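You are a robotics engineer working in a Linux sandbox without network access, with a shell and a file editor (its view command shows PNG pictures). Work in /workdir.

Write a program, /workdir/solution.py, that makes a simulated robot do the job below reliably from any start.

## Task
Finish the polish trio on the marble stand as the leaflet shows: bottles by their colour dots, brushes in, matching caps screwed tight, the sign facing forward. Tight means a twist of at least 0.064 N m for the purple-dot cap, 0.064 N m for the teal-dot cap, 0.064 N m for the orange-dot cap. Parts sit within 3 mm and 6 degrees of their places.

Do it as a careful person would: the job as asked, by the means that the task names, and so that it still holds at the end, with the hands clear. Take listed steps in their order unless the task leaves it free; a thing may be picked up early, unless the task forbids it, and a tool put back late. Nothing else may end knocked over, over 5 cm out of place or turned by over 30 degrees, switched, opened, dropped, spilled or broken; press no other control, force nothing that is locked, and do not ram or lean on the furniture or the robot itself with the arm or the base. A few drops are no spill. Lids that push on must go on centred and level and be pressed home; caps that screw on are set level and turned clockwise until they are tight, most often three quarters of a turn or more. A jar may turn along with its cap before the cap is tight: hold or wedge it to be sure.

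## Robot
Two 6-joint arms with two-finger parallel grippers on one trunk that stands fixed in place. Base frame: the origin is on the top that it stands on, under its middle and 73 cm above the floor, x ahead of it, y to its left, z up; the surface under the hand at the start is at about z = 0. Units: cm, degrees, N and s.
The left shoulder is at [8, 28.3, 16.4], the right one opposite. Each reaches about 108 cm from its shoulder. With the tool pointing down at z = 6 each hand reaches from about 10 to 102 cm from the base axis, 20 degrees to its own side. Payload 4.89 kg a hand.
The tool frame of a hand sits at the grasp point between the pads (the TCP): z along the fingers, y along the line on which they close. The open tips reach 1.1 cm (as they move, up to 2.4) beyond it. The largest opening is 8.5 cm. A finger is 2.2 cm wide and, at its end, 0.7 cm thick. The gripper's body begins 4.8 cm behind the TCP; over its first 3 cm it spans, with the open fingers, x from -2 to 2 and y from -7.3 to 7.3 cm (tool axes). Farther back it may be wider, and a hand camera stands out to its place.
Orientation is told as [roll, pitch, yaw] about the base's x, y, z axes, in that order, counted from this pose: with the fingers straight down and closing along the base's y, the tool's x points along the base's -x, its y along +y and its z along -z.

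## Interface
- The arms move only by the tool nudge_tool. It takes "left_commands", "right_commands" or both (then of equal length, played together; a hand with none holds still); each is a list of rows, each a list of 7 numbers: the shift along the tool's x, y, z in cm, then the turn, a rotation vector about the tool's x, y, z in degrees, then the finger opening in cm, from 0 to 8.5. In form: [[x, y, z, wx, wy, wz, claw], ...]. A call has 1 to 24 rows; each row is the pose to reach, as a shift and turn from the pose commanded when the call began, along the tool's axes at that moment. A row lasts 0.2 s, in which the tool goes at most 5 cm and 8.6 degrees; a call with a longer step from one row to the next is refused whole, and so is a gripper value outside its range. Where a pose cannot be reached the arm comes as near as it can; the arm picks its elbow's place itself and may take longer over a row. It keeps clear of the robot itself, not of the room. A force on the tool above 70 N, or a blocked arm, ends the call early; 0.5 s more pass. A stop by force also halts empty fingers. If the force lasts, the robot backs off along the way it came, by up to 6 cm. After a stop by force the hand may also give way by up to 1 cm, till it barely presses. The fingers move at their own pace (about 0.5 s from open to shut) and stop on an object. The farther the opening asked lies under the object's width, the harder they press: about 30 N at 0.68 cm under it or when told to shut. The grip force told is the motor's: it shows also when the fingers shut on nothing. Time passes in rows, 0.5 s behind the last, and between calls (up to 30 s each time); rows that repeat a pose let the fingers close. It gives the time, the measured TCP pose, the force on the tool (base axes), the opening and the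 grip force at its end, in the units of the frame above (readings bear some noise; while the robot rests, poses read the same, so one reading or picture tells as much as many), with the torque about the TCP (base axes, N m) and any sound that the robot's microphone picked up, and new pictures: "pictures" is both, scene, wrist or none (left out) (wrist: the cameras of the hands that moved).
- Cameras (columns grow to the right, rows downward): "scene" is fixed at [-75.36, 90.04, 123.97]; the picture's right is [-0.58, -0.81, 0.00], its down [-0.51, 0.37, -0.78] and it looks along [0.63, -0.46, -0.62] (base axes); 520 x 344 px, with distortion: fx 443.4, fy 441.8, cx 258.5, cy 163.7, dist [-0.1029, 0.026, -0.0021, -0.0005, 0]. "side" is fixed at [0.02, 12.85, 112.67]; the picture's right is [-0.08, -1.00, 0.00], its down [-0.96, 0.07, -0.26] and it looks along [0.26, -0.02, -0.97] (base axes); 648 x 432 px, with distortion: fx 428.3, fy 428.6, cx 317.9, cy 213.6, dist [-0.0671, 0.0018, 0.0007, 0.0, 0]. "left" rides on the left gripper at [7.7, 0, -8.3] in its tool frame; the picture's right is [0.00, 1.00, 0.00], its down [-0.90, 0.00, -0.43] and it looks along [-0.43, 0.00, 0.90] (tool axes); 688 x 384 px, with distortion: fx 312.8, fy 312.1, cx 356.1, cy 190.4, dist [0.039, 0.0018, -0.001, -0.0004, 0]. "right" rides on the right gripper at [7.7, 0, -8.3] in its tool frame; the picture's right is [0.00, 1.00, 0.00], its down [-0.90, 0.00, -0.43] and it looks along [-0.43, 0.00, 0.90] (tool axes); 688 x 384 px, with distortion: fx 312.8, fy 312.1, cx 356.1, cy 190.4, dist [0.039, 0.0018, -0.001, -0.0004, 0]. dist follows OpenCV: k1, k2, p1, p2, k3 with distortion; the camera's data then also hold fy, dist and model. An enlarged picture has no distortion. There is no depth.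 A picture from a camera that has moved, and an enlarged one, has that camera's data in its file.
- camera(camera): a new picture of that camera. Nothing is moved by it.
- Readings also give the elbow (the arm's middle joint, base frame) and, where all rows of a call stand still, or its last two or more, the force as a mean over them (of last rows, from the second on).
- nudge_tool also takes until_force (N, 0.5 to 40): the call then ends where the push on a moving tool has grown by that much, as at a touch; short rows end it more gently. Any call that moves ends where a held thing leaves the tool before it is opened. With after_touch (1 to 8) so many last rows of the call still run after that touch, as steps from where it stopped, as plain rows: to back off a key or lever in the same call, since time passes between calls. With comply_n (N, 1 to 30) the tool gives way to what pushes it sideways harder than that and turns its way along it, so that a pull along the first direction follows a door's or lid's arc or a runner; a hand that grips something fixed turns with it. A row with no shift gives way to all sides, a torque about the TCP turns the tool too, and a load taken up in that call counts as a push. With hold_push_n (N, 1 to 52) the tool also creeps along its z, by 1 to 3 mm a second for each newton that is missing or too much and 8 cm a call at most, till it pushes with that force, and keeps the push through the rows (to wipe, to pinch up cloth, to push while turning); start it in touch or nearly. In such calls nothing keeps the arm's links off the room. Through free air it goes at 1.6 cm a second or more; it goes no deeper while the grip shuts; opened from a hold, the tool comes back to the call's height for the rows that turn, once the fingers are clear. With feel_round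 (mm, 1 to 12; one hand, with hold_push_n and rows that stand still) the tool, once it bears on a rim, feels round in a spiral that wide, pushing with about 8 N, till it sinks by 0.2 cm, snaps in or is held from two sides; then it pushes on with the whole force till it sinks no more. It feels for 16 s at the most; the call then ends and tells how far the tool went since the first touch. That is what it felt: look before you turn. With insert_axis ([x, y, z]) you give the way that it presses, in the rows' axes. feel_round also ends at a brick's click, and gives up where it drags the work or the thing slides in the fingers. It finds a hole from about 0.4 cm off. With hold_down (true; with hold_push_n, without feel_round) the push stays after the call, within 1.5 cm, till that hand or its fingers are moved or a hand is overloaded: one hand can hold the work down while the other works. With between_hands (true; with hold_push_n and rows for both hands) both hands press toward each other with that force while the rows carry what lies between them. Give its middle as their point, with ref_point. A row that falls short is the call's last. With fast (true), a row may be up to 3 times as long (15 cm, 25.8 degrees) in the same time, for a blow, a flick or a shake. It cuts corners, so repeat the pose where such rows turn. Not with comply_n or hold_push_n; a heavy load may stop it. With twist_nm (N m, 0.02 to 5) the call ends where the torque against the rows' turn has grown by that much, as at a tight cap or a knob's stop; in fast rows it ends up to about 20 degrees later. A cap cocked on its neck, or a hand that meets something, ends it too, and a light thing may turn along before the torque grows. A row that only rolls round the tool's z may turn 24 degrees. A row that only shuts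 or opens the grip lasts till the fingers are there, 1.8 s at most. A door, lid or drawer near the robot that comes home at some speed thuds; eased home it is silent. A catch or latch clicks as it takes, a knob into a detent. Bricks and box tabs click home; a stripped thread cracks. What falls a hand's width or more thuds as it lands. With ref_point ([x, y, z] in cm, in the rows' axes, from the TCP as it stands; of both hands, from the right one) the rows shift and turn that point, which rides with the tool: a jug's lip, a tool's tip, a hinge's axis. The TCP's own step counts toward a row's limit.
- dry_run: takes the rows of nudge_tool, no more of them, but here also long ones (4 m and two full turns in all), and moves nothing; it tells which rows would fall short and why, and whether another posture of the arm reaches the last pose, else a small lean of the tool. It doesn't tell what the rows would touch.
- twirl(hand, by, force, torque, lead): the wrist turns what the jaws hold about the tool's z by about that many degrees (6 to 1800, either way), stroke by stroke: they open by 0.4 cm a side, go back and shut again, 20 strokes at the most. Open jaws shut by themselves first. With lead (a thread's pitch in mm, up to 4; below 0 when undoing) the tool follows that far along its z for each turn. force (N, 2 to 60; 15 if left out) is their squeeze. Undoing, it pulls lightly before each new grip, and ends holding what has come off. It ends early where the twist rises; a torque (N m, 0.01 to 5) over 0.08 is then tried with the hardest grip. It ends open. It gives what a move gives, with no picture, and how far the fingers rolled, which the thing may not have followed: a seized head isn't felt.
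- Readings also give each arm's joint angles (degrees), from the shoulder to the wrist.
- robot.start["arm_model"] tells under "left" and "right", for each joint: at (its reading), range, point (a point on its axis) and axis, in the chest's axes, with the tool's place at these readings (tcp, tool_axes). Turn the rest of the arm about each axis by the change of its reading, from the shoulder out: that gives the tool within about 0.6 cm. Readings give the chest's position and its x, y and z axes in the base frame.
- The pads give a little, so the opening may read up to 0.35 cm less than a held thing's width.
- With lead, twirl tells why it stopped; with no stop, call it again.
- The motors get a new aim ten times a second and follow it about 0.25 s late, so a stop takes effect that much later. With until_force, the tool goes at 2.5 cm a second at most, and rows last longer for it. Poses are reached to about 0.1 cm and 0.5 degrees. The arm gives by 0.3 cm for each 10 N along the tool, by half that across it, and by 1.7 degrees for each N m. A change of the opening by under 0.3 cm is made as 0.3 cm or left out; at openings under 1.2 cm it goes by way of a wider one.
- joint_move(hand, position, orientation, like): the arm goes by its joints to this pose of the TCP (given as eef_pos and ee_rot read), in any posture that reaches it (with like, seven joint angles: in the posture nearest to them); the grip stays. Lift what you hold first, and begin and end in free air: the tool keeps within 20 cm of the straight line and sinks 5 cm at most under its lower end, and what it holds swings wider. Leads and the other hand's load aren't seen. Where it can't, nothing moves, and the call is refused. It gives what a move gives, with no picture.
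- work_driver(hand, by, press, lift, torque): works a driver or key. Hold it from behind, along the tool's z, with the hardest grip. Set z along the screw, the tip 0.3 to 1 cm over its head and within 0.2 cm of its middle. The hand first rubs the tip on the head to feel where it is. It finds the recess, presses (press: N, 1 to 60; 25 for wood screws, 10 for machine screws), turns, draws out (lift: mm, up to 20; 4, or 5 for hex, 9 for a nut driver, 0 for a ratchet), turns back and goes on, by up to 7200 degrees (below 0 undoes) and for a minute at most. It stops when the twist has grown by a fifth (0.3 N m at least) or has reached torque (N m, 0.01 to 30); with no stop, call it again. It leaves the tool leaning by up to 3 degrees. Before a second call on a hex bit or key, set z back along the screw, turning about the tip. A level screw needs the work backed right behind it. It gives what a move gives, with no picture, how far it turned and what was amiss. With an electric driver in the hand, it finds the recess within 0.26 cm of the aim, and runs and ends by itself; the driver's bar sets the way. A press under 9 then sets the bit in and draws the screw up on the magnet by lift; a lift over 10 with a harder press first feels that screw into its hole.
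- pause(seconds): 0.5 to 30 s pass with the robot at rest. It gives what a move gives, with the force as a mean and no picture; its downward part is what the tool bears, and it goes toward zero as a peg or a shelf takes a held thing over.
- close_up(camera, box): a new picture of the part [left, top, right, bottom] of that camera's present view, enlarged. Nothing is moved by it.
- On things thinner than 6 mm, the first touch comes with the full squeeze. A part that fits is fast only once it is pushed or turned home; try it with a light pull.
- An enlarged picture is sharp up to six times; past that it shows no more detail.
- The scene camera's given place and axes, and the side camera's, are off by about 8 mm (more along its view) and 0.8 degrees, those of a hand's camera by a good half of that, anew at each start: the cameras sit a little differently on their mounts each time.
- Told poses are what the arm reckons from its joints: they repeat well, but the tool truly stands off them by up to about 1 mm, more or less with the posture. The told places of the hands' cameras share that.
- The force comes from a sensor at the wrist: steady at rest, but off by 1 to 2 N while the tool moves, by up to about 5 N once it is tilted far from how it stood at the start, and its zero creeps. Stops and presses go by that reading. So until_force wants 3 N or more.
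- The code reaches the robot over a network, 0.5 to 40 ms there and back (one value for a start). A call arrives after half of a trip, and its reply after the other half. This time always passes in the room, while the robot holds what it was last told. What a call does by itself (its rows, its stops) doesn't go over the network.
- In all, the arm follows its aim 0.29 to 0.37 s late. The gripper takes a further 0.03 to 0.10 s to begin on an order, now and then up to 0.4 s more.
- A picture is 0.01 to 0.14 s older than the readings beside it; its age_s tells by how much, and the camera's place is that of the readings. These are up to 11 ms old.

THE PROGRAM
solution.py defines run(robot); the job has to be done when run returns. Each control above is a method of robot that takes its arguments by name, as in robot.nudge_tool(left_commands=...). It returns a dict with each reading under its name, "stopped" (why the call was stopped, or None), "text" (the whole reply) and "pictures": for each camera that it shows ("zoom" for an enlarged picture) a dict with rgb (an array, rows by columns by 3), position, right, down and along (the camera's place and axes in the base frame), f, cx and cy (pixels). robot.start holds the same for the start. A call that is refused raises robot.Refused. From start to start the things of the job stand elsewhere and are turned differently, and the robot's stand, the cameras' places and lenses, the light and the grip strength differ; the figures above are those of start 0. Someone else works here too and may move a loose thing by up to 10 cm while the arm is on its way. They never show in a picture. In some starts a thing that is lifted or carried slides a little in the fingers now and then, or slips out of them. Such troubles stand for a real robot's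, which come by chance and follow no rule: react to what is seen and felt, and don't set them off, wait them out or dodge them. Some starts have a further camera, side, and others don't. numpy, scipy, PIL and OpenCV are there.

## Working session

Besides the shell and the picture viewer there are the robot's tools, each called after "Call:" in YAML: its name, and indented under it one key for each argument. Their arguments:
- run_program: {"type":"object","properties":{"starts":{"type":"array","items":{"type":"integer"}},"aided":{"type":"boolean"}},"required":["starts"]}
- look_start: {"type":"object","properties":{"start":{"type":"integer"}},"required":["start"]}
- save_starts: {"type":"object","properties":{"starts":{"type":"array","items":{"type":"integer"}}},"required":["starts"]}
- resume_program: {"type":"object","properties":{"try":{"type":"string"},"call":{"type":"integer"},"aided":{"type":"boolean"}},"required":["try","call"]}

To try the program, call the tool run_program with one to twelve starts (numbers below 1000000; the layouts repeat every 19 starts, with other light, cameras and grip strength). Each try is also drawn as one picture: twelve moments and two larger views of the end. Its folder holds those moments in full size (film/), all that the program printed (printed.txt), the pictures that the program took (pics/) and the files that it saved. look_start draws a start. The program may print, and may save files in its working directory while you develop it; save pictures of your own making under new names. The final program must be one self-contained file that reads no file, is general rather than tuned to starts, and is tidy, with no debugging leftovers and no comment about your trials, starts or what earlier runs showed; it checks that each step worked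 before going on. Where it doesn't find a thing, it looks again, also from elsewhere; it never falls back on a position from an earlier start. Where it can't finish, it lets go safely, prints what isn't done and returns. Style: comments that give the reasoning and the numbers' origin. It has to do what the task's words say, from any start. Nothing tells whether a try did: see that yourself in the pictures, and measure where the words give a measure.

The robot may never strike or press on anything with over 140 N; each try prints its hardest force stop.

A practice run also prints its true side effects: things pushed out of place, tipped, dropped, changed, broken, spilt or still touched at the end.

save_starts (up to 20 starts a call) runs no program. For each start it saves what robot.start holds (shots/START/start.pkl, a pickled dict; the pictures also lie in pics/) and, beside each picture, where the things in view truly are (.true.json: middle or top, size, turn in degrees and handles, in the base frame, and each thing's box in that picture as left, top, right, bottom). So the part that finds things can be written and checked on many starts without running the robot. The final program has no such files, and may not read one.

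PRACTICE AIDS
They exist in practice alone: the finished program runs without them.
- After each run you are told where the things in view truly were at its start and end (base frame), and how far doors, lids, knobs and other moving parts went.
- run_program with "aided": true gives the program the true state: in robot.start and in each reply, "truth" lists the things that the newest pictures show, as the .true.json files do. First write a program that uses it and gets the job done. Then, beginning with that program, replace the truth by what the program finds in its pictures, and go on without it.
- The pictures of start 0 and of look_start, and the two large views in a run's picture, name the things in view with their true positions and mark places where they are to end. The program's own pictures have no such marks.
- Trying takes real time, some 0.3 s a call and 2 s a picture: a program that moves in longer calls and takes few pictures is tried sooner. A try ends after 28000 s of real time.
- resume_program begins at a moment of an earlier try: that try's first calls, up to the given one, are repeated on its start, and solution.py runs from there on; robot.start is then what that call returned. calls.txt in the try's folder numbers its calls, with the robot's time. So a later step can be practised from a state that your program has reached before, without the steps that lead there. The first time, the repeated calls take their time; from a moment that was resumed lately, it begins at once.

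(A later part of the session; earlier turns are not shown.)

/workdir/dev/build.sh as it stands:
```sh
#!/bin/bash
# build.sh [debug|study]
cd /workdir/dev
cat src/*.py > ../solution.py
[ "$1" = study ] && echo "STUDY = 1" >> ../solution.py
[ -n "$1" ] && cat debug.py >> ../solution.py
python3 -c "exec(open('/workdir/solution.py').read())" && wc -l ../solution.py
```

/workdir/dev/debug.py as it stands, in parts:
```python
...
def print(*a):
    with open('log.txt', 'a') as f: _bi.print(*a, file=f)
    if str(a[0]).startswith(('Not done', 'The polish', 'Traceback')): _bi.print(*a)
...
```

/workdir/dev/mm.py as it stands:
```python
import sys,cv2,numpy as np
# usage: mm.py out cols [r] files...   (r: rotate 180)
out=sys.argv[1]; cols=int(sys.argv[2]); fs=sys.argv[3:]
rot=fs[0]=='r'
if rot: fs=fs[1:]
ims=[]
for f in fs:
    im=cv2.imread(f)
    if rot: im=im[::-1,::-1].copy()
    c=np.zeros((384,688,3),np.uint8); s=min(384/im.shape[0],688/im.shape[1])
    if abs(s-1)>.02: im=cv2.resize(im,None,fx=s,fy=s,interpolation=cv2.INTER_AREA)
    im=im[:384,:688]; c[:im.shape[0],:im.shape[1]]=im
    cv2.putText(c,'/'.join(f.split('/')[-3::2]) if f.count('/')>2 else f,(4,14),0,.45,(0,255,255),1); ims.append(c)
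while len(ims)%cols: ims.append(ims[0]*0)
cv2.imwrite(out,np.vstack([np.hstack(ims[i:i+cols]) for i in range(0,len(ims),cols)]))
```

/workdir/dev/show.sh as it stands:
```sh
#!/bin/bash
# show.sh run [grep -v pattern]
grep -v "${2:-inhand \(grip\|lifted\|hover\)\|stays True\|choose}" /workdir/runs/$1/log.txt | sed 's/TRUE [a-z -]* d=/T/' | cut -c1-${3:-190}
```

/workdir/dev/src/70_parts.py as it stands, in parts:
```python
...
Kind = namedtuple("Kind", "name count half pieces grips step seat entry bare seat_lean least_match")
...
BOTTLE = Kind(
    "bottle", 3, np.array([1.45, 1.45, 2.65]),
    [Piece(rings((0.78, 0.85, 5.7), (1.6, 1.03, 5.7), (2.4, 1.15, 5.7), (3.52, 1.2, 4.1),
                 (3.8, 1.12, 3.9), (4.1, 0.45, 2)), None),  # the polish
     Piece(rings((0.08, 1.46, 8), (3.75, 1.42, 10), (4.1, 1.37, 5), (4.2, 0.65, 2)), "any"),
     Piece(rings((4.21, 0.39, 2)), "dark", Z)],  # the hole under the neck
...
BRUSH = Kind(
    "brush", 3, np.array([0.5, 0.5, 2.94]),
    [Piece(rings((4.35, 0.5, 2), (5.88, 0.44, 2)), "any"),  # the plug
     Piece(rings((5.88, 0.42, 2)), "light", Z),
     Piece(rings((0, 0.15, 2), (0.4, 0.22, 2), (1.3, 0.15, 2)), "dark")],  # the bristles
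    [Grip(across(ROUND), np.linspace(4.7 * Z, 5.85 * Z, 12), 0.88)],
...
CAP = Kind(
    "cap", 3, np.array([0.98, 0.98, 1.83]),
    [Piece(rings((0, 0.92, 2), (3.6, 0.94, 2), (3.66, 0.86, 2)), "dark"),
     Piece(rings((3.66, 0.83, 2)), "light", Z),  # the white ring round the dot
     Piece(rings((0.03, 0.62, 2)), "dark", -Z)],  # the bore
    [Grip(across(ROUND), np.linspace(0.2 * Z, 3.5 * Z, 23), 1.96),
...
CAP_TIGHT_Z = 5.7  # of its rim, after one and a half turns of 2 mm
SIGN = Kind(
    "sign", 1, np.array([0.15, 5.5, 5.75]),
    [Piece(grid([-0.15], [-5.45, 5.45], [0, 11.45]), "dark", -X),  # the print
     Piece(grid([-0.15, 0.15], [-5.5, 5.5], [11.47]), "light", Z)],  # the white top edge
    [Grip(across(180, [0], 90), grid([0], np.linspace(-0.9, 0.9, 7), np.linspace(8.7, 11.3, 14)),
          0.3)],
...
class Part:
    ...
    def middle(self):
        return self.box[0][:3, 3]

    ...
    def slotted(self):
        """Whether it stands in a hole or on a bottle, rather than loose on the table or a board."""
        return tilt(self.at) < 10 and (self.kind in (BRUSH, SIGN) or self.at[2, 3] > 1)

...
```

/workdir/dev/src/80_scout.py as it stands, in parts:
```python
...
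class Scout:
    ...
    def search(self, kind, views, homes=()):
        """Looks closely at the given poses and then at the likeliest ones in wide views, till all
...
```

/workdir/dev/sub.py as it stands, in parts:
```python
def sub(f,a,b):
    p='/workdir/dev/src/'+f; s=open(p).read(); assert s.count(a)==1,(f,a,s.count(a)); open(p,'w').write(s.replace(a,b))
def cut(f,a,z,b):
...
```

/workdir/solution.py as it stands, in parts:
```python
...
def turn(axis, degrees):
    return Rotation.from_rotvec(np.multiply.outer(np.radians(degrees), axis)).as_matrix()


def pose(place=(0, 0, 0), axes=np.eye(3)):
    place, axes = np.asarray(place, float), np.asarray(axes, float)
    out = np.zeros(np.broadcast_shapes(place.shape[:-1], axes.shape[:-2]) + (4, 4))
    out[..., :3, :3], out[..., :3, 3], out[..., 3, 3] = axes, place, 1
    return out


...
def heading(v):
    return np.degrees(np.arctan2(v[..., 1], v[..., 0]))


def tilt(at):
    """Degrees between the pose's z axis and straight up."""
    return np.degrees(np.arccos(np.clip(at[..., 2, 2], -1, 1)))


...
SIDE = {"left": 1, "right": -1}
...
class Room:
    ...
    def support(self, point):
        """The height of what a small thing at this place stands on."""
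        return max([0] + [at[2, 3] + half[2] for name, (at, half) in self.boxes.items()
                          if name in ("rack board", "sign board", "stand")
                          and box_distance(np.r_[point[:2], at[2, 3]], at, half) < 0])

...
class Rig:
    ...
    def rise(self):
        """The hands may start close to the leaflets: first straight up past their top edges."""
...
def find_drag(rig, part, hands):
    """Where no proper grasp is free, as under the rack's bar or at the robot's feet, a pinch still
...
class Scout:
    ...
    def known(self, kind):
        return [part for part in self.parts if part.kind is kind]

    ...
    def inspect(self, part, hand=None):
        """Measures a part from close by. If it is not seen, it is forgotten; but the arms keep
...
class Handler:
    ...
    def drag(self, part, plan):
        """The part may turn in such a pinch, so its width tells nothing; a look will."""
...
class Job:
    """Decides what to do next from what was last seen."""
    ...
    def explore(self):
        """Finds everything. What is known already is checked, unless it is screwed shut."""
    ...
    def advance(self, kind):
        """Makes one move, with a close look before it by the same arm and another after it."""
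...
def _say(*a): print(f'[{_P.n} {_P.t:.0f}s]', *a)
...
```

```bash
cd /workdir; python3 dev/sum.py 028; dev/show.sh 028_start1010 "XXXX" 190 | grep -n -i "cap\|DRAG\|Trying\|survey\|searched\|stays\|sign" | head -80
```

```text
== 028_start1010 (L3) moves=8 feel=3 adjust=['teal 2.5', 'orange 4.9', 'purple 4.9'] surveys=2 rolled=[562, 558, 541] [476 1743s] END cpu 109 ['The polish trio is finished.']
   Trying again: the sign: it came to rest 2.2 cm too high
1:[23 677s] survey 8
5:[71 764s] survey 8
8:[81 778s]    fit sign n=3 q=0.95 mid=[43.37 15.69  6.27] tilt=1 yaw=0.6 0.3s T[-0.07  0.11  0.13] yaw -90.0 tilt 0
15:[117 832s] searched sign ['sign']
16:[117 832s] searched bottle ['teal bottle', 'orange bottle', 'purple bottle']
17:[123 841s]    fit cap n=3 q=0.25 mid=[28.06 -6.94  4.72] tilt=125 yaw=21.4 0.7s T[-12.26 -16.36  -3.72] yaw 103.0 tilt 90
18:[129 850s]    fit cap n=3 q=0.53 mid=[32.35 -8.02  3.45] tilt=85 yaw=-91.3 0.7s T[  5.75 -17.78  -0.95] yaw -87.0 tilt 0
19:[131 853s]    fit cap n=4 q=0.38 mid=[32.15 -7.93  3.7 ] tilt=90 yaw=-86.7 0.7s T[  5.95 -17.87  -1.2 ] yaw -87.0 tilt 0
20:[137 863s]    fit purple cap n=3 q=0.40 mid=[30.22 -2.11  5.73] tilt=64 yaw=116.2 0.7s T[  7.88 -23.69  -3.23] yaw -87.0 tilt 0
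21:[143 873s]    fit purple cap n=3 q=0.82 mid=[ 38.08 -25.87   2.48] tilt=0 yaw=0.0 0.8s T[0.02 0.07 0.02] yaw -87.0 tilt 0
22:[151 892s]    fit teal cap n=3 q=0.93 mid=[ 15.8  -23.42   0.98] tilt=90 yaw=-77.4 0.6s T[0.   0.12 0.02] yaw 103.0 tilt 90
23:[157 901s]    fit cap n=3 q=1.00 mid=[ 30.99 -37.72   0.97] tilt=90 yaw=120.9 0.6s T[0.01 0.02 0.03] yaw 31.0 tilt 90
24:[159 906s]    fit cap n=4 q=0.96 mid=[ 30.98 -37.73   0.96] tilt=90 yaw=-59.0 0.6s T[0.02 0.03 0.04] yaw 31.0 tilt 90
25:[161 911s]    fit cap n=5 q=0.97 mid=[ 30.98 -37.71   0.97] tilt=90 yaw=120.9 0.8s T[0.02 0.01 0.03] yaw 31.0 tilt 90
26:[161 911s] searched cap ['purple cap', 'teal cap', 'cap']
27:[161 911s] searched brush ['brush', 'brush', 'brush']
28:[161 911s] choose 20.2s ('purple cap', 1, 'stand up', 'left')
29:[167 940s]    fit purple cap n=3 q=0.89 mid=[ 38.03 -25.82   2.46] tilt=0 yaw=0.0 0.8s T[0.07 0.02 0.04] yaw -87.0 tilt 0
30:[167 940s] MOVE purple cap -> stand up left score=3.87 lean 38/38 open 4.0 grasp [-1.28  0.    3.18] target [ 30.  -22.    0.6] side [-1.85  0.77  0.  ]
31:[170 964s]    stays True off=0.03 q=0.89 T[0.07 0.02 0.04] yaw -87.0 tilt 0
33:[191 1005s]    fit purple cap n=3 q=0.85 mid=[ 30.   -22.01   2.42] tilt=0 yaw=0.0 0.8s T[0.1  0.01 0.08] yaw -88.0 tilt 0
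34:[191 1005s] choose 1.4s ('purple cap', 1, 'seat', 'left')
36:[193 1011s] MOVE purple cap -> seat left score=4.69 lean 0/0 open 4.0 grasp [0.   0.   3.69] target [30.04  0.45  5.97]
37:[196 1015s]    stays True off=0.08 q=0.77 T[0.1  0.01 0.08] yaw -88.0 tilt 0
42:[216 1099s]    fit purple cap n=3 q=0.79 mid=[30.    0.48  7.51] tilt=0 yaw=0.0 1.0s T[ 0.    0.12 -0.01] yaw 132.0 tilt 0
43:[216 1099s] choose 3.2s ('teal cap', 0, 'stand up', 'left')
44:[216 1099s] MOVE teal cap -> stand up left score=3.03 lean 30/60 open 4.0 grasp [-1.82  0.    2.67] target [18.  0.  0.]
45:[219 1112s]    stays True off=0.01 q=0.89 T[0.   0.12 0.02] yaw 103.0 tilt 90
47:[241 1160s]    fit teal cap n=3 q=0.83 mid=[17.9  -0.11  1.85] tilt=0 yaw=0.0 1.4s T[-0.    0.11  0.05] yaw 60.0 tilt 0
48:[241 1160s] choose 1.9s ('teal cap', 0, 'seat', 'left')
50:[245 1167s] MOVE teal cap -> seat left score=4.73 lean 0/0 open 4.0 grasp [0.   0.   3.69] target [30.04 -5.09  5.97]
51:[248 1173s]    stays True off=0.01 q=0.78 T[-0.    0.11  0.05] yaw 60.0 tilt 0
54:[270 1260s]    fit teal cap n=3 q=0.81 mid=[30.01 -5.1   7.48] tilt=0 yaw=0.0 1.3s T[-0.01  0.1   0.02] yaw -110.0 tilt 0
55:[270 1260s] choose 2.2s ('cap', -1, 'stand up', 'right')
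56:[277 1281s]    fit cap n=3 q=0.99 mid=[ 30.87 -37.65   1.17] tilt=90 yaw=121.7 0.8s T[ 0.13 -0.05 -0.17] yaw 31.0 tilt 90
57:[279 1285s]    fit orange cap n=4 q=0.94 mid=[ 30.96 -37.71   1.04] tilt=91 yaw=122.0 0.9s T[ 0.04  0.01 -0.04] yaw 31.0 tilt 90
58:[279 1285s] MOVE orange cap -> stand up right score=3.02 lean 31/60 open 4.0 grasp [-1.82  0.    2.67] target [18. -6.  0.]
59:[282 1291s]    stays True off=0.03 q=0.85 T[ 0.04  0.01 -0.04] yaw 31.0 tilt 90
61:[303 1336s]    fit orange cap n=3 q=0.84 mid=[18.01 -5.89  1.91] tilt=0 yaw=0.0 1.0s T[-0.01  0.09 -0.01] yaw 69.0 tilt 0
62:[303 1336s] choose 1.9s ('orange cap', -1, 'seat', 'right')
64:[305 1343s] MOVE orange cap -> seat right score=4.74 lean 0/0 open 4.0 grasp [0.   0.   3.69] target [ 29.99 -10.69   6.03]
65:[308 1349s]    stays True off=0.03 q=0.78 T[-0.01  0.09 -0.01] yaw 69.0 tilt 0
68:[330 1435s]    fit orange cap n=3 q=0.77 mid=[ 30.   -10.7    7.54] tilt=0 yaw=0.0 1.1s T[-0.    0.1  -0.04] yaw -131.0 tilt 0
69:[332 1439s]    fit orange cap n=4 q=0.81 mid=[ 30.   -10.7    7.54] tilt=0 yaw=0.0 1.1s T[ 0.    0.1  -0.04] yaw -131.0 tilt 0
79:[415 1587s] choose 0.3s ('sign', 0, 'seat', 'right')
81:[417 1590s] MOVE sign -> seat right score=5.04 lean 1/0 open 2.3 grasp [ 0.   -0.   10.93] target [33.92 -5.07  1.43]
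82:[420 1596s]    stays True off=0.12 q=0.60 T[-0.07  0.11  0.13] yaw -90.0 tilt 0
87:[441 1670s]    fit sign n=3 q=0.93 mid=[43.61 16.54  7.36] tilt=12 yaw=0.8 0.4s T[-0.01  0.06  0.04] yaw -89.0 tilt 12
88:Trying again: the sign: it came to rest 2.2 cm too high
89:[441 1670s] choose 0.5s ('sign', 0, 'seat', 'left')
90:[448 1686s]    fit sign n=3 q=0.92 mid=[43.62 16.51  7.29] tilt=12 yaw=0.3 0.5s T[-0.02  0.09  0.11] yaw -89.0 tilt 12
92:[450 1689s] MOVE sign -> seat left score=4.98 lean 12/0 open 2.3 grasp [ 0.   -0.   10.93] target [33.9  -5.23  1.37] side [2.77 1.15 0.  ]
93:[453 1695s]    stays True off=0.07 q=0.69 T[-0.02  0.09  0.11] yaw -89.0 tilt 12
95:[475 1737s]    fit sign n=3 q=0.87 mid=[34.06 -5.09  7.01] tilt=2 yaw=-0.8 0.6s T[0.04 0.09 0.19] yaw -90.0 tilt 2
```

```bash
cd /workdir; sed -n 79,100p runs/028_start1010/log.txt | cut -c1-420; sed -n '/^41[5-9] /,$p' runs/028_start1010/calls.txt | head -5; ls runs/028_start1010/pics | tail -40 | grep png; ls runs/028_start1010/film
```

```text
[415 1587s] choose 0.3s ('sign', 0, 'seat', 'right')
[417 1590s]    follow right calls=2 moved=[0. 0.] yaw 0.25 TRUE d=[-0.02  0.09] yaw -90.0
[417 1590s] MOVE sign -> seat right score=5.04 lean 1/0 open 2.3 grasp [ 0.   -0.   10.93] target [33.92 -5.07  1.43]
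[420 1596s]    stays True off=0.12 q=0.60 TRUE header sign d=[-0.07  0.11  0.13] yaw -90.0 tilt 0
   [429] nudge_tool: the right tool went since the first touch: [0.13, 0.02, -0.82]
[429 1633s]    lowered short=2.22 force=[-0.9, 1.5, 6.3]
   [433] nudge_tool: the right tool went since the first touch: [0.26, -0.34, -0.42]
[433 1659s]    lowered short=2.51 force=[0.0, 4.4, 6.9]
[441 1670s]    fit sign n=3 q=0.93 mid=[43.61 16.54  7.36] tilt=12 yaw=0.8 0.4s TRUE header sign d=[-0.01  0.06  0.04] yaw -89.0 tilt 12
Trying again: the sign: it came to rest 2.2 cm too high
[441 1670s] choose 0.5s ('sign', 0, 'seat', 'left')
[448 1686s]    fit sign n=3 q=0.92 mid=[43.62 16.51  7.29] tilt=12 yaw=0.3 0.5s TRUE header sign d=[-0.02  0.09  0.11] yaw -89.0 tilt 12
[450 1689s]    follow left calls=2 moved=[-0.01 -0.06] yaw -0.87 TRUE d=[0.   0.19] yaw -90.0
[450 1689s] MOVE sign -> seat left score=4.98 lean 12/0 open 2.3 grasp [ 0.   -0.   10.93] target [33.9  -5.23  1.37] side [2.77 1.15 0.  ]
[453 1695s]    stays True off=0.07 q=0.69 TRUE header sign d=[-0.02  0.09  0.11] yaw -89.0 tilt 12
[467 1726s]    lowered short=-0.02 force=[0.0, -0.6, -0.6]
[475 1737s]    fit sign n=3 q=0.87 mid=[34.06 -5.09  7.01] tilt=2 yaw=-0.8 0.6s TRUE header sign d=[0.04 0.09 0.19] yaw -90.0 tilt 2
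The polish trio is finished.
[476 1743s] END cpu 109
415 829.5 s nudge_tool
416 829.5 s close_up
417 832.5 s nudge_tool
418 832.6 s close_up
419 834.9 s nudge_tool
753_zoom.png
756_zoom.png
758_zoom.png
770_zoom.png
772_zoom.png
775_zoom.png
779_zoom.png
781_zoom.png
784_zoom.png
801_zoom.png
803_zoom.png
806_zoom.png
809_zoom.png
811_zoom.png
813_zoom.png
815_zoom.png
818_zoom.png
836_zoom.png
838_zoom.png
840_zoom.png
00_0s.png
01_50s.png
02_90s.png
03_154s.png
04_255s.png
05_357s.png
06_559s.png
07_742s.png
08_934s.png
09_1157s.png
10_1424s.png
11_1743s.png
```

```bash
cd /workdir; sed -n '716,745p' runs/028_start1010/calls.txt; ls runs/028_start1010/pics | grep png | awk -F_ '$1>=715' | tr '\n' ' '; python3 dev/mm.py dev/a.png 3 $(ls runs/028_start1010/pics/*.png | awk -F/ '{split($NF,a,"_"); if (a[1]>=715 && a[1]<=760) print}')
```

```text
716 1587.1 s close_up
717 1590.5 s nudge_tool
718 1590.6 s close_up
719 1592.1 s nudge_tool
720 1596.2 s nudge_tool
721 1596.2 s close_up
722 1601.7 s nudge_tool
723 1602.5 s nudge_tool
724 1603.4 s nudge_tool
725 1604.2 s nudge_tool
726 1605.7 s nudge_tool
727 1609.7 s nudge_tool
728 1612.0 s nudge_tool
729 1615.8 s nudge_tool
730 1633.0 s nudge_tool
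731 1635.1 s nudge_tool
732 1637.4 s nudge_tool
733 1641.8 s nudge_tool
734 1659.1 s nudge_tool
735 1660.7 s nudge_tool
736 1662.8 s nudge_tool
737 1665.3 s nudge_tool
738 1665.3 s close_up
739 1668.6 s nudge_tool
740 1668.6 s close_up
741 1670.5 s nudge_tool
742 1670.5 s close_up
743 1676.6 s nudge_tool
744 1680.9 s nudge_tool
745 1680.9 s close_up
715_zoom.png 717_zoom.png 719_zoom.png 721_zoom.png 723_zoom.png 725_zoom.png 727_zoom.png 729_zoom.png 742_zoom.png 744_zoom.png 747_zoom.png 749_zoom.png 751_zoom.png 753_zoom.png 756_zoom.png 758_zoom.png 770_zoom.png 772_zoom.png 775_zoom.png 779_zoom.png 781_zoom.png 784_zoom.png 801_zoom.png 803_zoom.png 806_zoom.png 809_zoom.png 811_zoom.png 813_zoom.png 815_zoom.png 818_zoom.png 836_zoom.png 838_zoom.png 840_zoom.png 
```

View /workdir/dev/a.png

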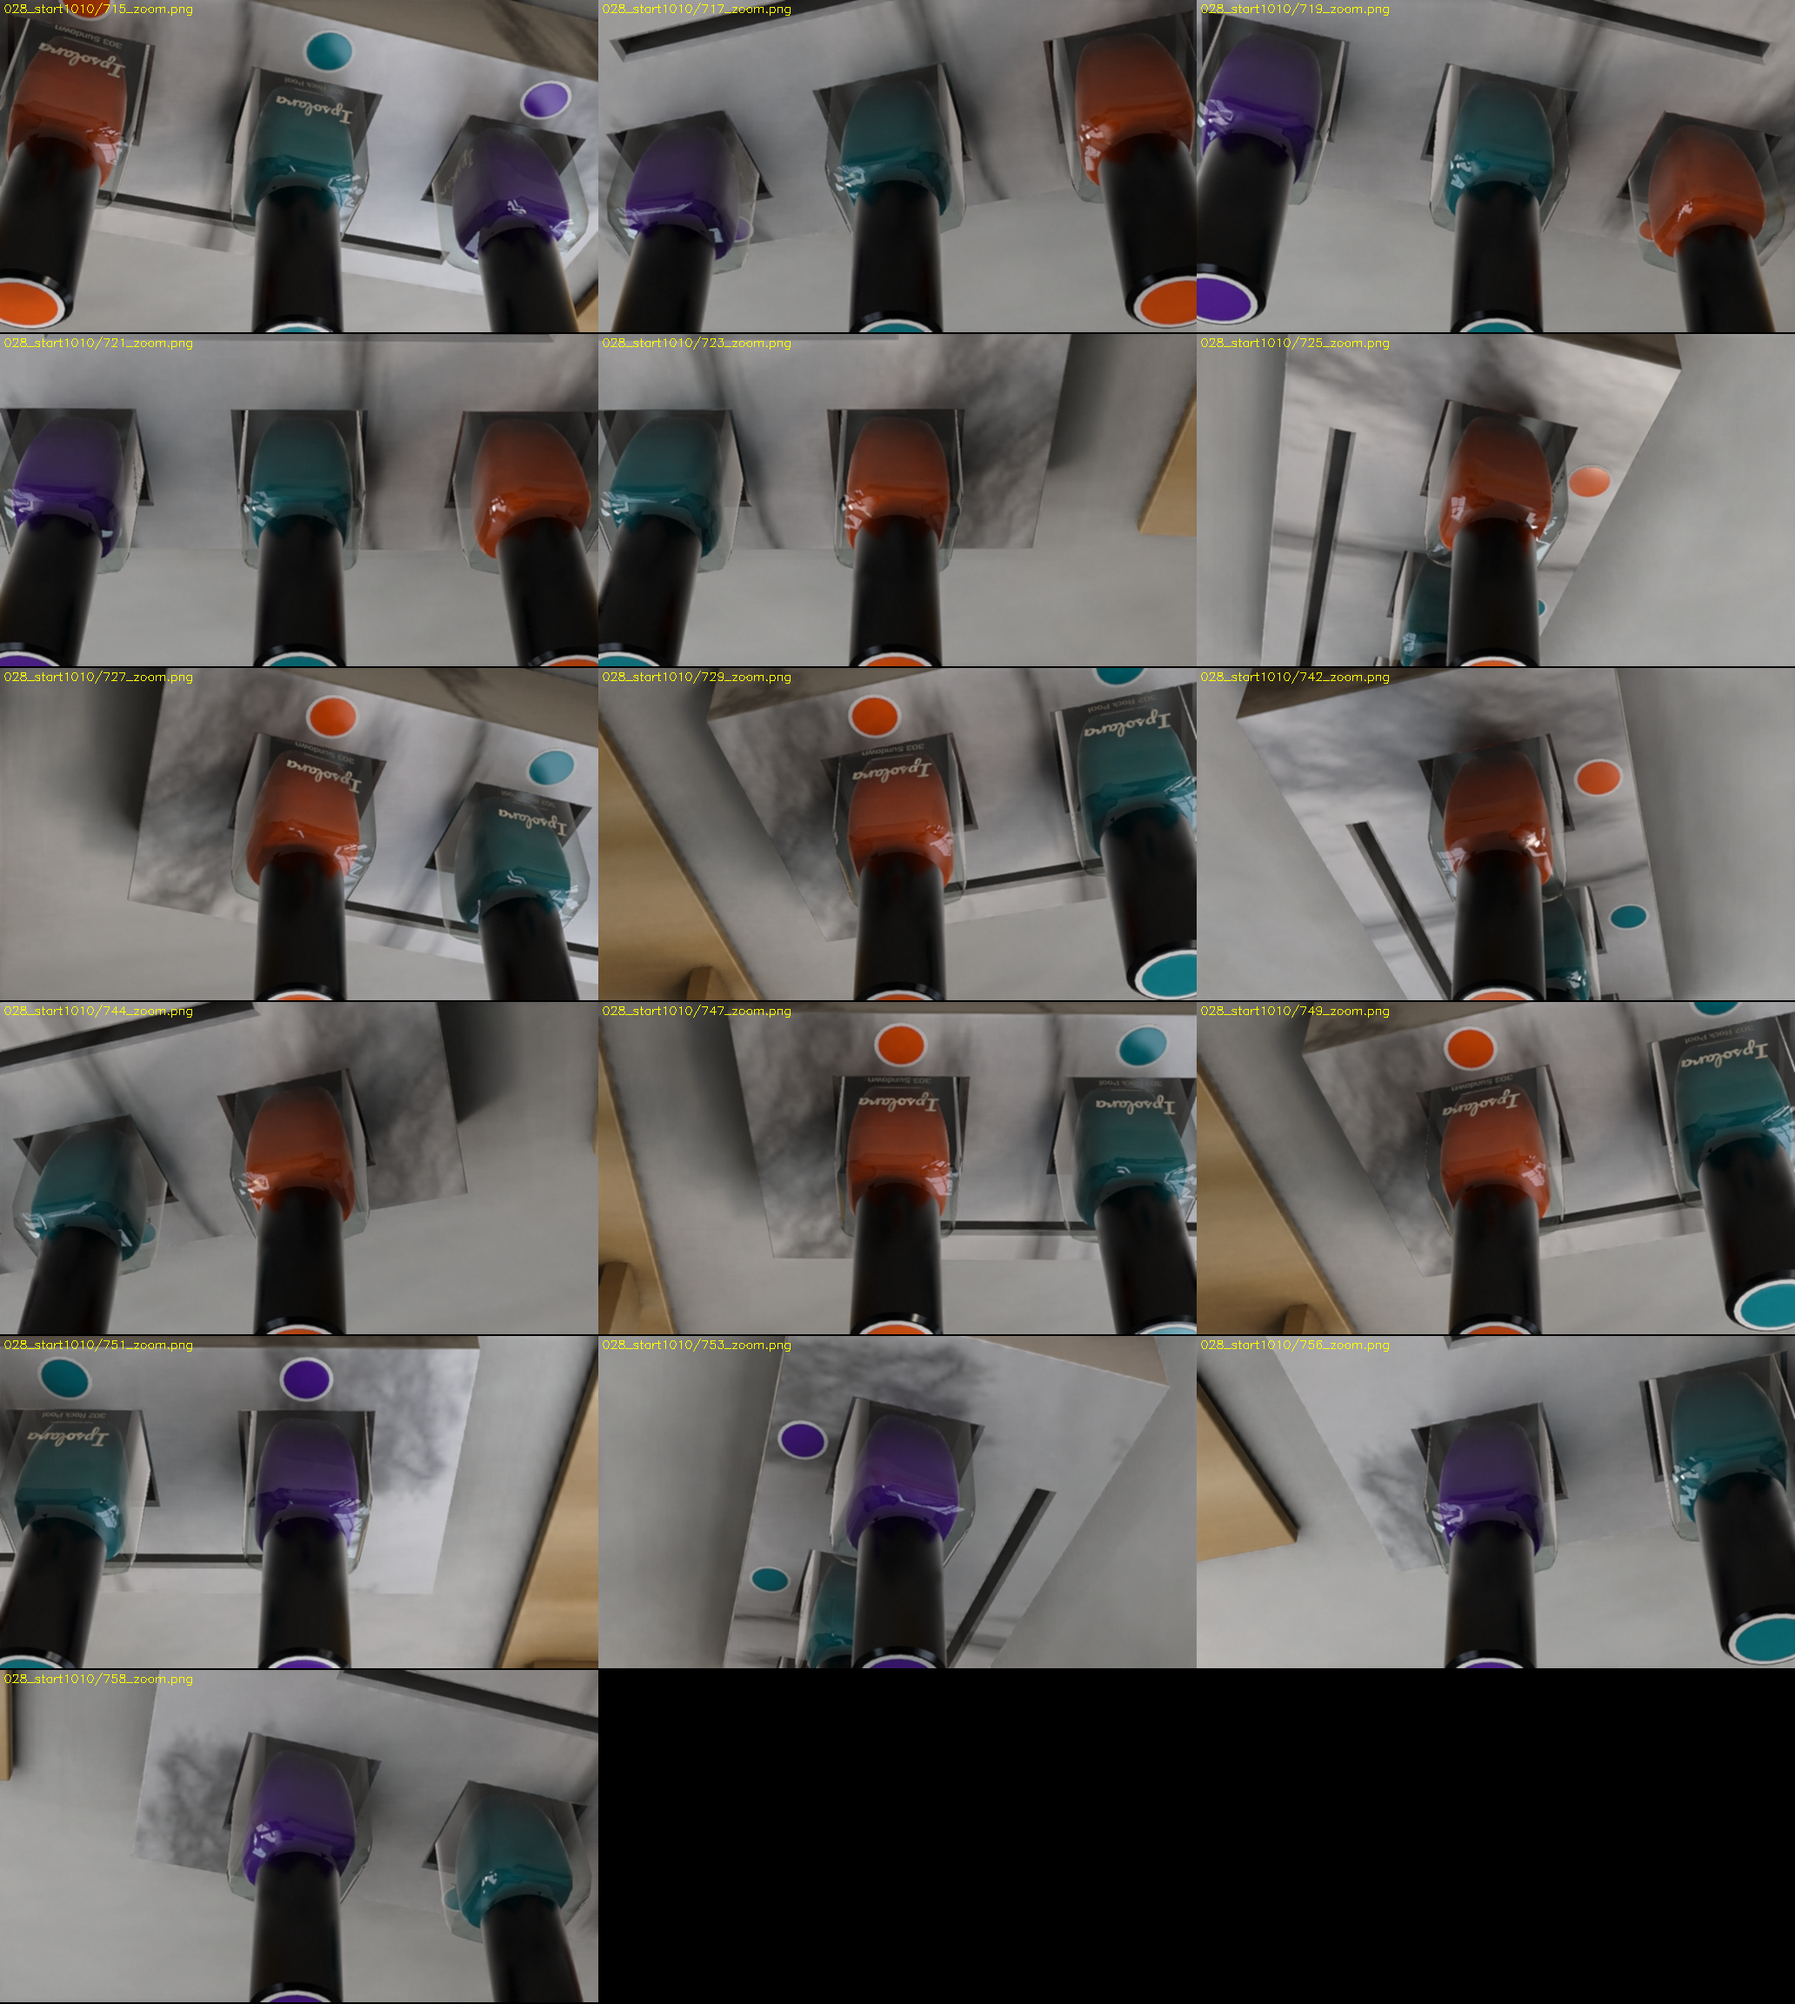

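```bash
cd /workdir; cd runs/028_start1010/pics; python3 ../../../dev/mm.py /workdir/dev/a.png 2 $PWD/784_zoom.png $PWD/801_zoom.png $PWD/803_zoom.png $PWD/809_zoom.png $PWD/818_zoom.png $PWD/838_zoom.png; cd /workdir; grep -h "sign" runs/02[56]*/printed.txt | cut -c1-160; grep -h -A6 "MOVE sign" runs/0{17,18,19,20,21,22,23,24,27}*/log.txt 2>/dev/null | grep "lowered\|first touch" | cut -c1-140
```

```text
Trying again: the sign: it does not sit in its place
Not done: the cap for the purple bottle; straightening the teal bottle; straightening the orange bottle; straightening the purple bottle; the sign; standing the
[509 1276s]    lowered short=0.03 force=[0.4, 0.8, 0.7]
[773 2061s]    lowered short=0.01 force=[-1.2, 1.4, 1.0]
[674 1553s]    lowered short=-0.05 force=[-0.8, -1.7, 1.7]
   [544] nudge_tool: the left tool went since the first touch: [-0.25, 0.3, 0.09]
[544 1305s]    lowered short=0.07 force=[1.4, 0.4, 0.9]
[556 1379s]    lowered short=-0.09 force=[-0.9, 0.2, 0.9]
   [590] nudge_tool: the right tool went since the first touch: [-0.19, -0.16, 0.02]
[590 1526s]    lowered short=-0.01 force=[2.8, 8.6, 8.1]
   [1086] nudge_tool: the left tool went since the first touch: [-0.1, 0.0, -0.04]
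[1086 2234s]    lowered short=-0.15 force=[-0.7, 2.0, 7.8]
   [819] nudge_tool: the left tool went since the first touch: [-0.03, -0.07, -1.27]
[819 1773s]    lowered short=-0.02 force=[-1.2, -0.7, 0.7]
[1098 2316s]    lowered short=0.04 force=[1.0, -1.5, 0.3]
   [503] nudge_tool: the left tool went since the first touch: [-0.09, 0.09, -1.37]
[503 1188s]    lowered short=-0.03 force=[-2.0, -0.7, 0.9]
```

View /workdir/dev/a.png

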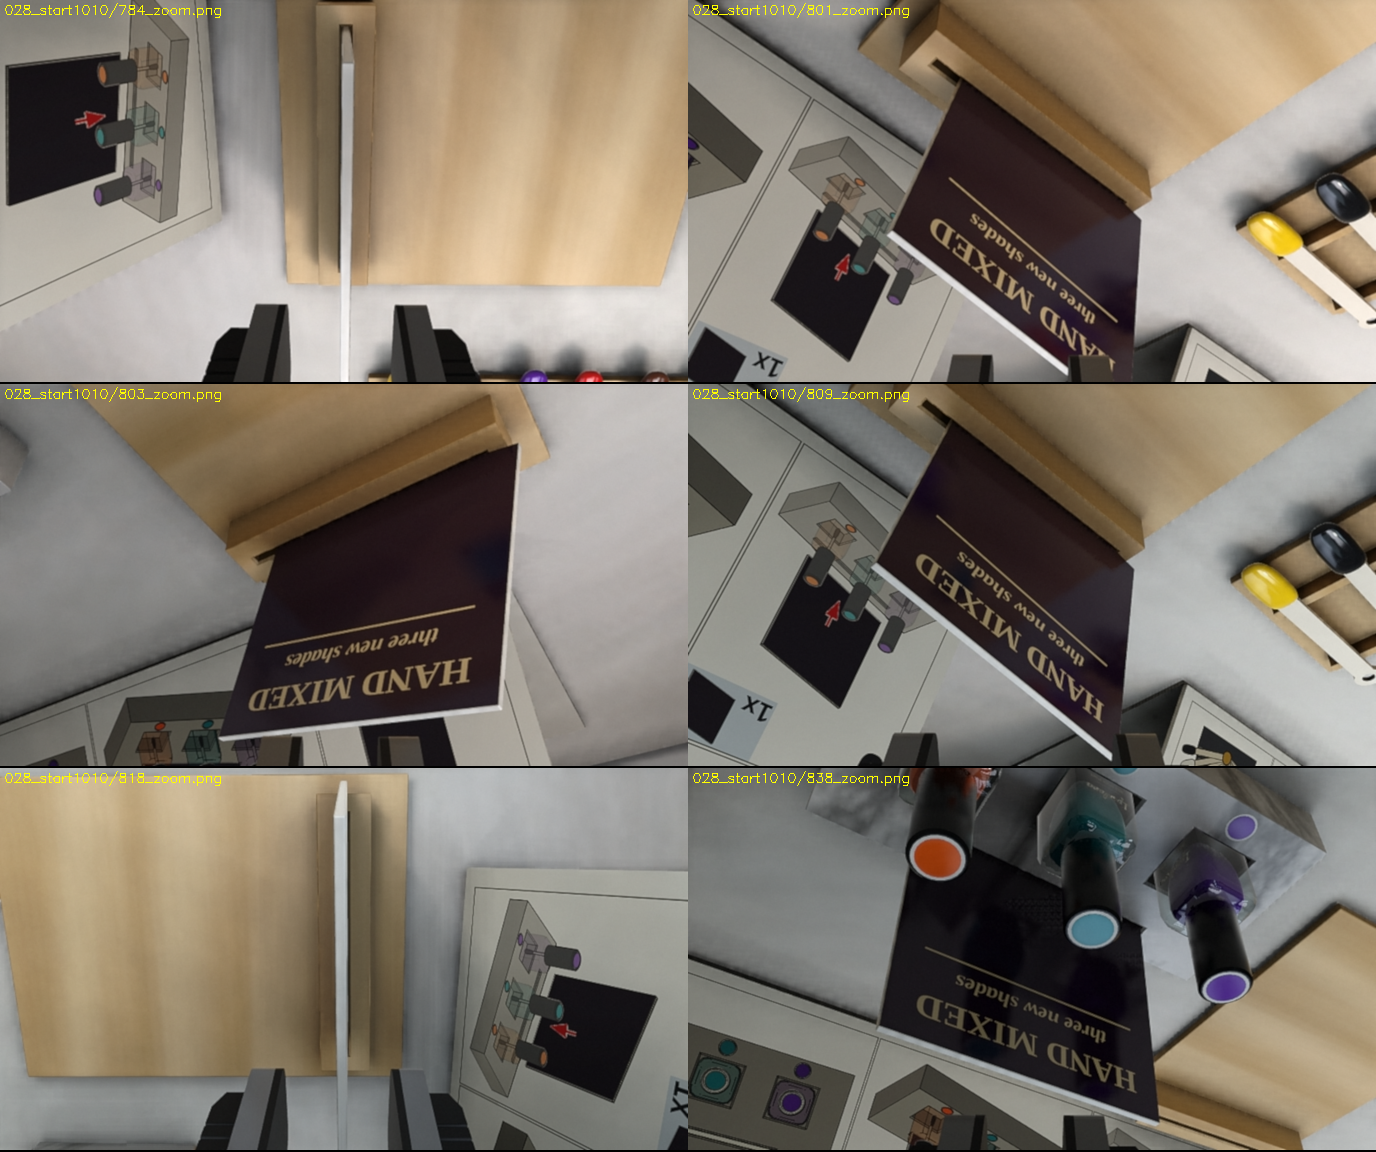

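```bash
cd /workdir; ls runs | tr '\n' ' '; for r in 016 017 018 019 020 021 022 023; do python3 dev/sum.py $r 2>/dev/null | grep "^==\|slide" | cut -c1-150; done
```

```text
002_start13 003_start0 004_start0 005_start0 006_start0 007_start0 008_start0 009_start0 009_start12 009_start13 009_start4 009_start8 009_start9 010_start1 010_start15 010_start16 010_start17 010_start2 010_start5 010_start6 010_start7 011_start0 012_start0 012_start5 013_start5 014_start5 015_start2 015_start5 016_start0 016_start1 016_start13 016_start9 017_start22 017_start23 017_start25 017_start26 017_start27 017_start28 017_start31 017_start32 017_start34 017_start35 017_start36 017_start37 018_start36 019_start36 020_start36 021_start23 022_start25 023_start25 023_start28 023_start29 023_start30 023_start33 023_start36 024_start20 024_start21 024_start33 025_start1007 025_start1011 025_start1013 025_start1015 025_start1016 025_start1019 025_start1020 025_start1022 025_start1023 025_start1024 026_start1008 026_start1009 026_start1010 026_start1012 026_start1014 026_start1017 026_start1018 026_start1021 026_start1025 027_start1010 028_start1010 == 023_start25 (L6) moves=13 feel=0 adjust=['teal 4.3', 'orange 3.0'] surveys=1 rolled=[511, 543, 546] [518 1292s] END cpu 190 ['The polish trio is fi
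== 023_start28 (L9) moves=21 feel=3 adjust=['teal 4.4', 'orange 3.6', 'purple 6.3'] surveys=2 rolled=[558, 555, 541] [782 2077s] END cpu 385 ['The pol
== 023_start29 (L10) moves=15 feel=1 adjust=['teal 8.4', 'orange 7.0', 'purple 4.4'] surveys=2 rolled=[527, 509, 555] [683 1570s] END cpu 170 ['The po
== 023_start30 (L11) moves=14 feel=2 adjust=['teal 6.7', 'orange 4.5', 'purple 3.4'] surveys=1 rolled=[558, 511, 496] [553 1321s] END cpu 135 ['The po
== 023_start33 (L14) moves=14 feel=2 adjust=['teal 3.3', 'orange 5.6', 'purple 4.9', 'purple 2.8', 'sign by 0.0'] surveys=9 rolled=[497, 537, 552] [16
== 023_start36 (L17) moves=16 feel=2 adjust=['teal 8.0', 'purple 4.4', 'sign by 0.0'] surveys=1 rolled=[555, 541, 526] [617 1573s] END cpu 178 ['The p
```

```bash
cd /workdir; python3 - <<'E'
import glob,re,numpy as np,os
for d in sorted(glob.glob('runs/01[5-9]*')+glob.glob('runs/02[0-4]*')):
    f=d+'/log.txt' if os.path.exists(d+'/log.txt') else d+'/printed.txt'
    L=open(f).read().split('\n'); prev=None; mv=''; n=0
    for l in L:
        if ' MOVE ' in l: mv=l.split(' score')[0]
        m=re.search(r'inhand (\w+) w=(\S+) f=(\S+) dtool=\[(.*?)\] tilt exp (\d+).*tilt (\d+)',l)
        if m:
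            v=np.array(m[4].split(),float)
            if m[1]=='grip': prev=v; n+=1
            elif prev is not None and np.abs(v-prev).max()>.25: print(d[5:],mv,m[1],'w',m[2],(v-prev).round(2),'tilt exp',m[5],'true',m[6]); prev=v
    print('  --',d,n,'studied moves')
E
echo; grep -H "lowered short" runs/02[0-8]*/log.txt | awk '{for(i=1;i<=NF;i++) if($i ~ /^short=/){split($i,a,"="); if (a[2]>0.35) print}}' | cut -c1-120
```

```text
  -- runs/015_start2 13 studied moves
  -- runs/015_start5 14 studied moves
  -- runs/016_start0 15 studied moves
  -- runs/016_start1 13 studied moves
016_start13 [193 366s] MOVE orange bottle -> lay down right hover w 2.92 [0.04 0.03 0.28] tilt exp 90 true 91
016_start13 [221 420s] MOVE orange bottle -> lay down right lifted w 2.92 [0.11 0.01 1.27] tilt exp 89 true 90
016_start13 [271 520s] MOVE orange bottle -> lay down right down w 2.92 [0.05 0.02 0.46] tilt exp 90 true 93
016_start13 [357 683s] MOVE orange bottle -> lay down right lifted w 2.84 [-0.94  0.07  1.58] tilt exp 90 true 73
  -- runs/016_start13 22 studied moves
  -- runs/016_start9 16 studied moves
  -- runs/017_start22 15 studied moves
  -- runs/017_start23 16 studied moves
  -- runs/017_start25 14 studied moves
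  -- runs/017_start26 17 studied moves
017_start27 [227 444s] MOVE teal bottle -> seat right down w 2.93 [-0.04 -0.1   0.27] tilt exp 1 true 0
  -- runs/017_start27 17 studied moves
  -- runs/017_start28 18 studied moves
017_start31 [480 1066s] MOVE sign -> seat right down w 0.35 [-0.43 -0.03 -0.11] tilt exp 1 true 8
  -- runs/017_start31 13 studied moves
017_start32 [183 332s] MOVE orange bottle -> lay down right hover w 2.93 [-0.02 -0.07  0.33] tilt exp 90 true 87
017_start32 [979 1898s] MOVE teal bottle -> seat right hover w 2.96 [0.05 0.05 0.38] tilt exp 0 true 0
  -- runs/017_start32 16 studied moves
  -- runs/017_start34 14 studied moves
  -- runs/017_start35 14 studied moves
  -- runs/017_start36 12 studied moves
017_start37 [112 198s] MOVE teal bottle -> seat left lifted w 2.93 [0.06 0.05 0.37] tilt exp 0 true 0
  -- runs/017_start37 14 studied moves
  -- runs/018_start36 0 studied moves
  -- runs/019_start36 0 studied moves
  -- runs/020_start36 0 studied moves
  -- runs/021_start23 0 studied moves
  -- runs/022_start25 0 studied moves
  -- runs/023_start25 0 studied moves
  -- runs/023_start28 0 studied moves
  -- runs/023_start29 0 studied moves
  -- runs/023_start30 0 studied moves
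  -- runs/023_start33 0 studied moves
  -- runs/023_start36 0 studied moves
  -- runs/024_start20 0 studied moves
  -- runs/024_start21 0 studied moves
  -- runs/024_start33 0 studied moves

runs/023_start28/log.txt:[171 378s]    lowered short=0.49 force=[-0.8, 0.8, 0.3]
runs/023_start36/log.txt:[450 1168s]    lowered short=1.39 force=[0.7, -0.4, 3.0]
runs/028_start1010/log.txt:[429 1633s]    lowered short=2.22 force=[-0.9, 1.5, 6.3]
runs/028_start1010/log.txt:[433 1659s]    lowered short=2.51 force=[0.0, 4.4, 6.9]
```

```bash
cd /workdir; cat dev/sub.py; python3 - <<'E'
import re
def sub(f,a,b):
    p='/workdir/dev/src/'+f; s=open(p).read(); assert s.count(a)==1,(f,a,s.count(a)); open(p,'w').write(s.replace(a,b))
sub('70_parts.py','''SIGN = Kind(
''','''# The sign is held low, so that the pads still cover it after a slide of 2 cm.
SIGN = Kind(
''')
sub('70_parts.py','np.linspace(8.7, 11.3, 14))','np.linspace(6.8, 10.2, 18))')
sub('70_parts.py','''        return tilt(self.at) < 10 and (self.kind in (BRUSH, SIGN) or self.at[2, 3] > 1)''',
'''        return self.kind in (BRUSH, SIGN) or tilt(self.at) < 10 and self.at[2, 3] > 1''')
E
cat > dev/dragtest.py <<'E'
# ---- drag test under a virtual bar
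def _work(self):
    self.rig.rise(); self.explore(); scout = self.scout
    for part in scout.known(CAP) + scout.known(BOTTLE):
        for along in (0,):
            axis = part.at[:3, 2]
            yaw = (heading(axis) + 90 if tilt(part.at) > 30 else 0) + along
            floor = self.room.support(part.middle)
            z = floor + (4.9 if part.kind is CAP else 6.2)
            self.room.boxes['virtual'] = (pose(np.r_[part.middle[:2], z], turn(Z, yaw)), np.array([1.6, 6.8, 0.3]))
            try:
                plan = find_drag(self.rig, part, SIDE)
                if plan and part.hand != plan.hand:
                    box = self.room.boxes.pop('virtual'); scout.inspect(part, plan.hand); self.room.boxes['virtual'] = box
                    plan = find_drag(self.rig, part, [plan.hand])
                _say('TEST', part, f'tilt {tilt(part.at):.0f}', part.middle, 'plan' if plan else 'NO PLAN')
                if plan:
                    before = part.middle
                    self.handler.drag(part, plan)
                    self.room.boxes.pop('virtual')
                    ok = scout.inspect(part, plan.hand)
                    _say('RESULT', ok, 'moved', part.middle - before, 'wanted', plan.sidestep, f'tilt {tilt(part.at):.0f}')
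            except Setback as why:
                _say('RESULT setback', why)
            self.room.boxes.pop('virtual', None)
    # then only the sign, with the deeper grip
    self.advance(SIGN)
Job.work = _work
E
dev/build.sh debug; cat dev/dragtest.py >> solution.py; python3 -c "exec(open('solution.py').read())"
```

```text
def sub(f,a,b):
    p='/workdir/dev/src/'+f; s=open(p).read(); assert s.count(a)==1,(f,a,s.count(a)); open(p,'w').write(s.replace(a,b))
def cut(f,a,z,b):
    """replace from a up to (not including) z"""
    p='/workdir/dev/src/'+f; s=open(p).read(); assert s.count(a)==1,(f,a,s.count(a)); i=s.index(a); j=len(s) if z is None else s.index(z,i+1); open(p,'w').write(s[:i]+b+s[j:])
2170 ../solution.py
```

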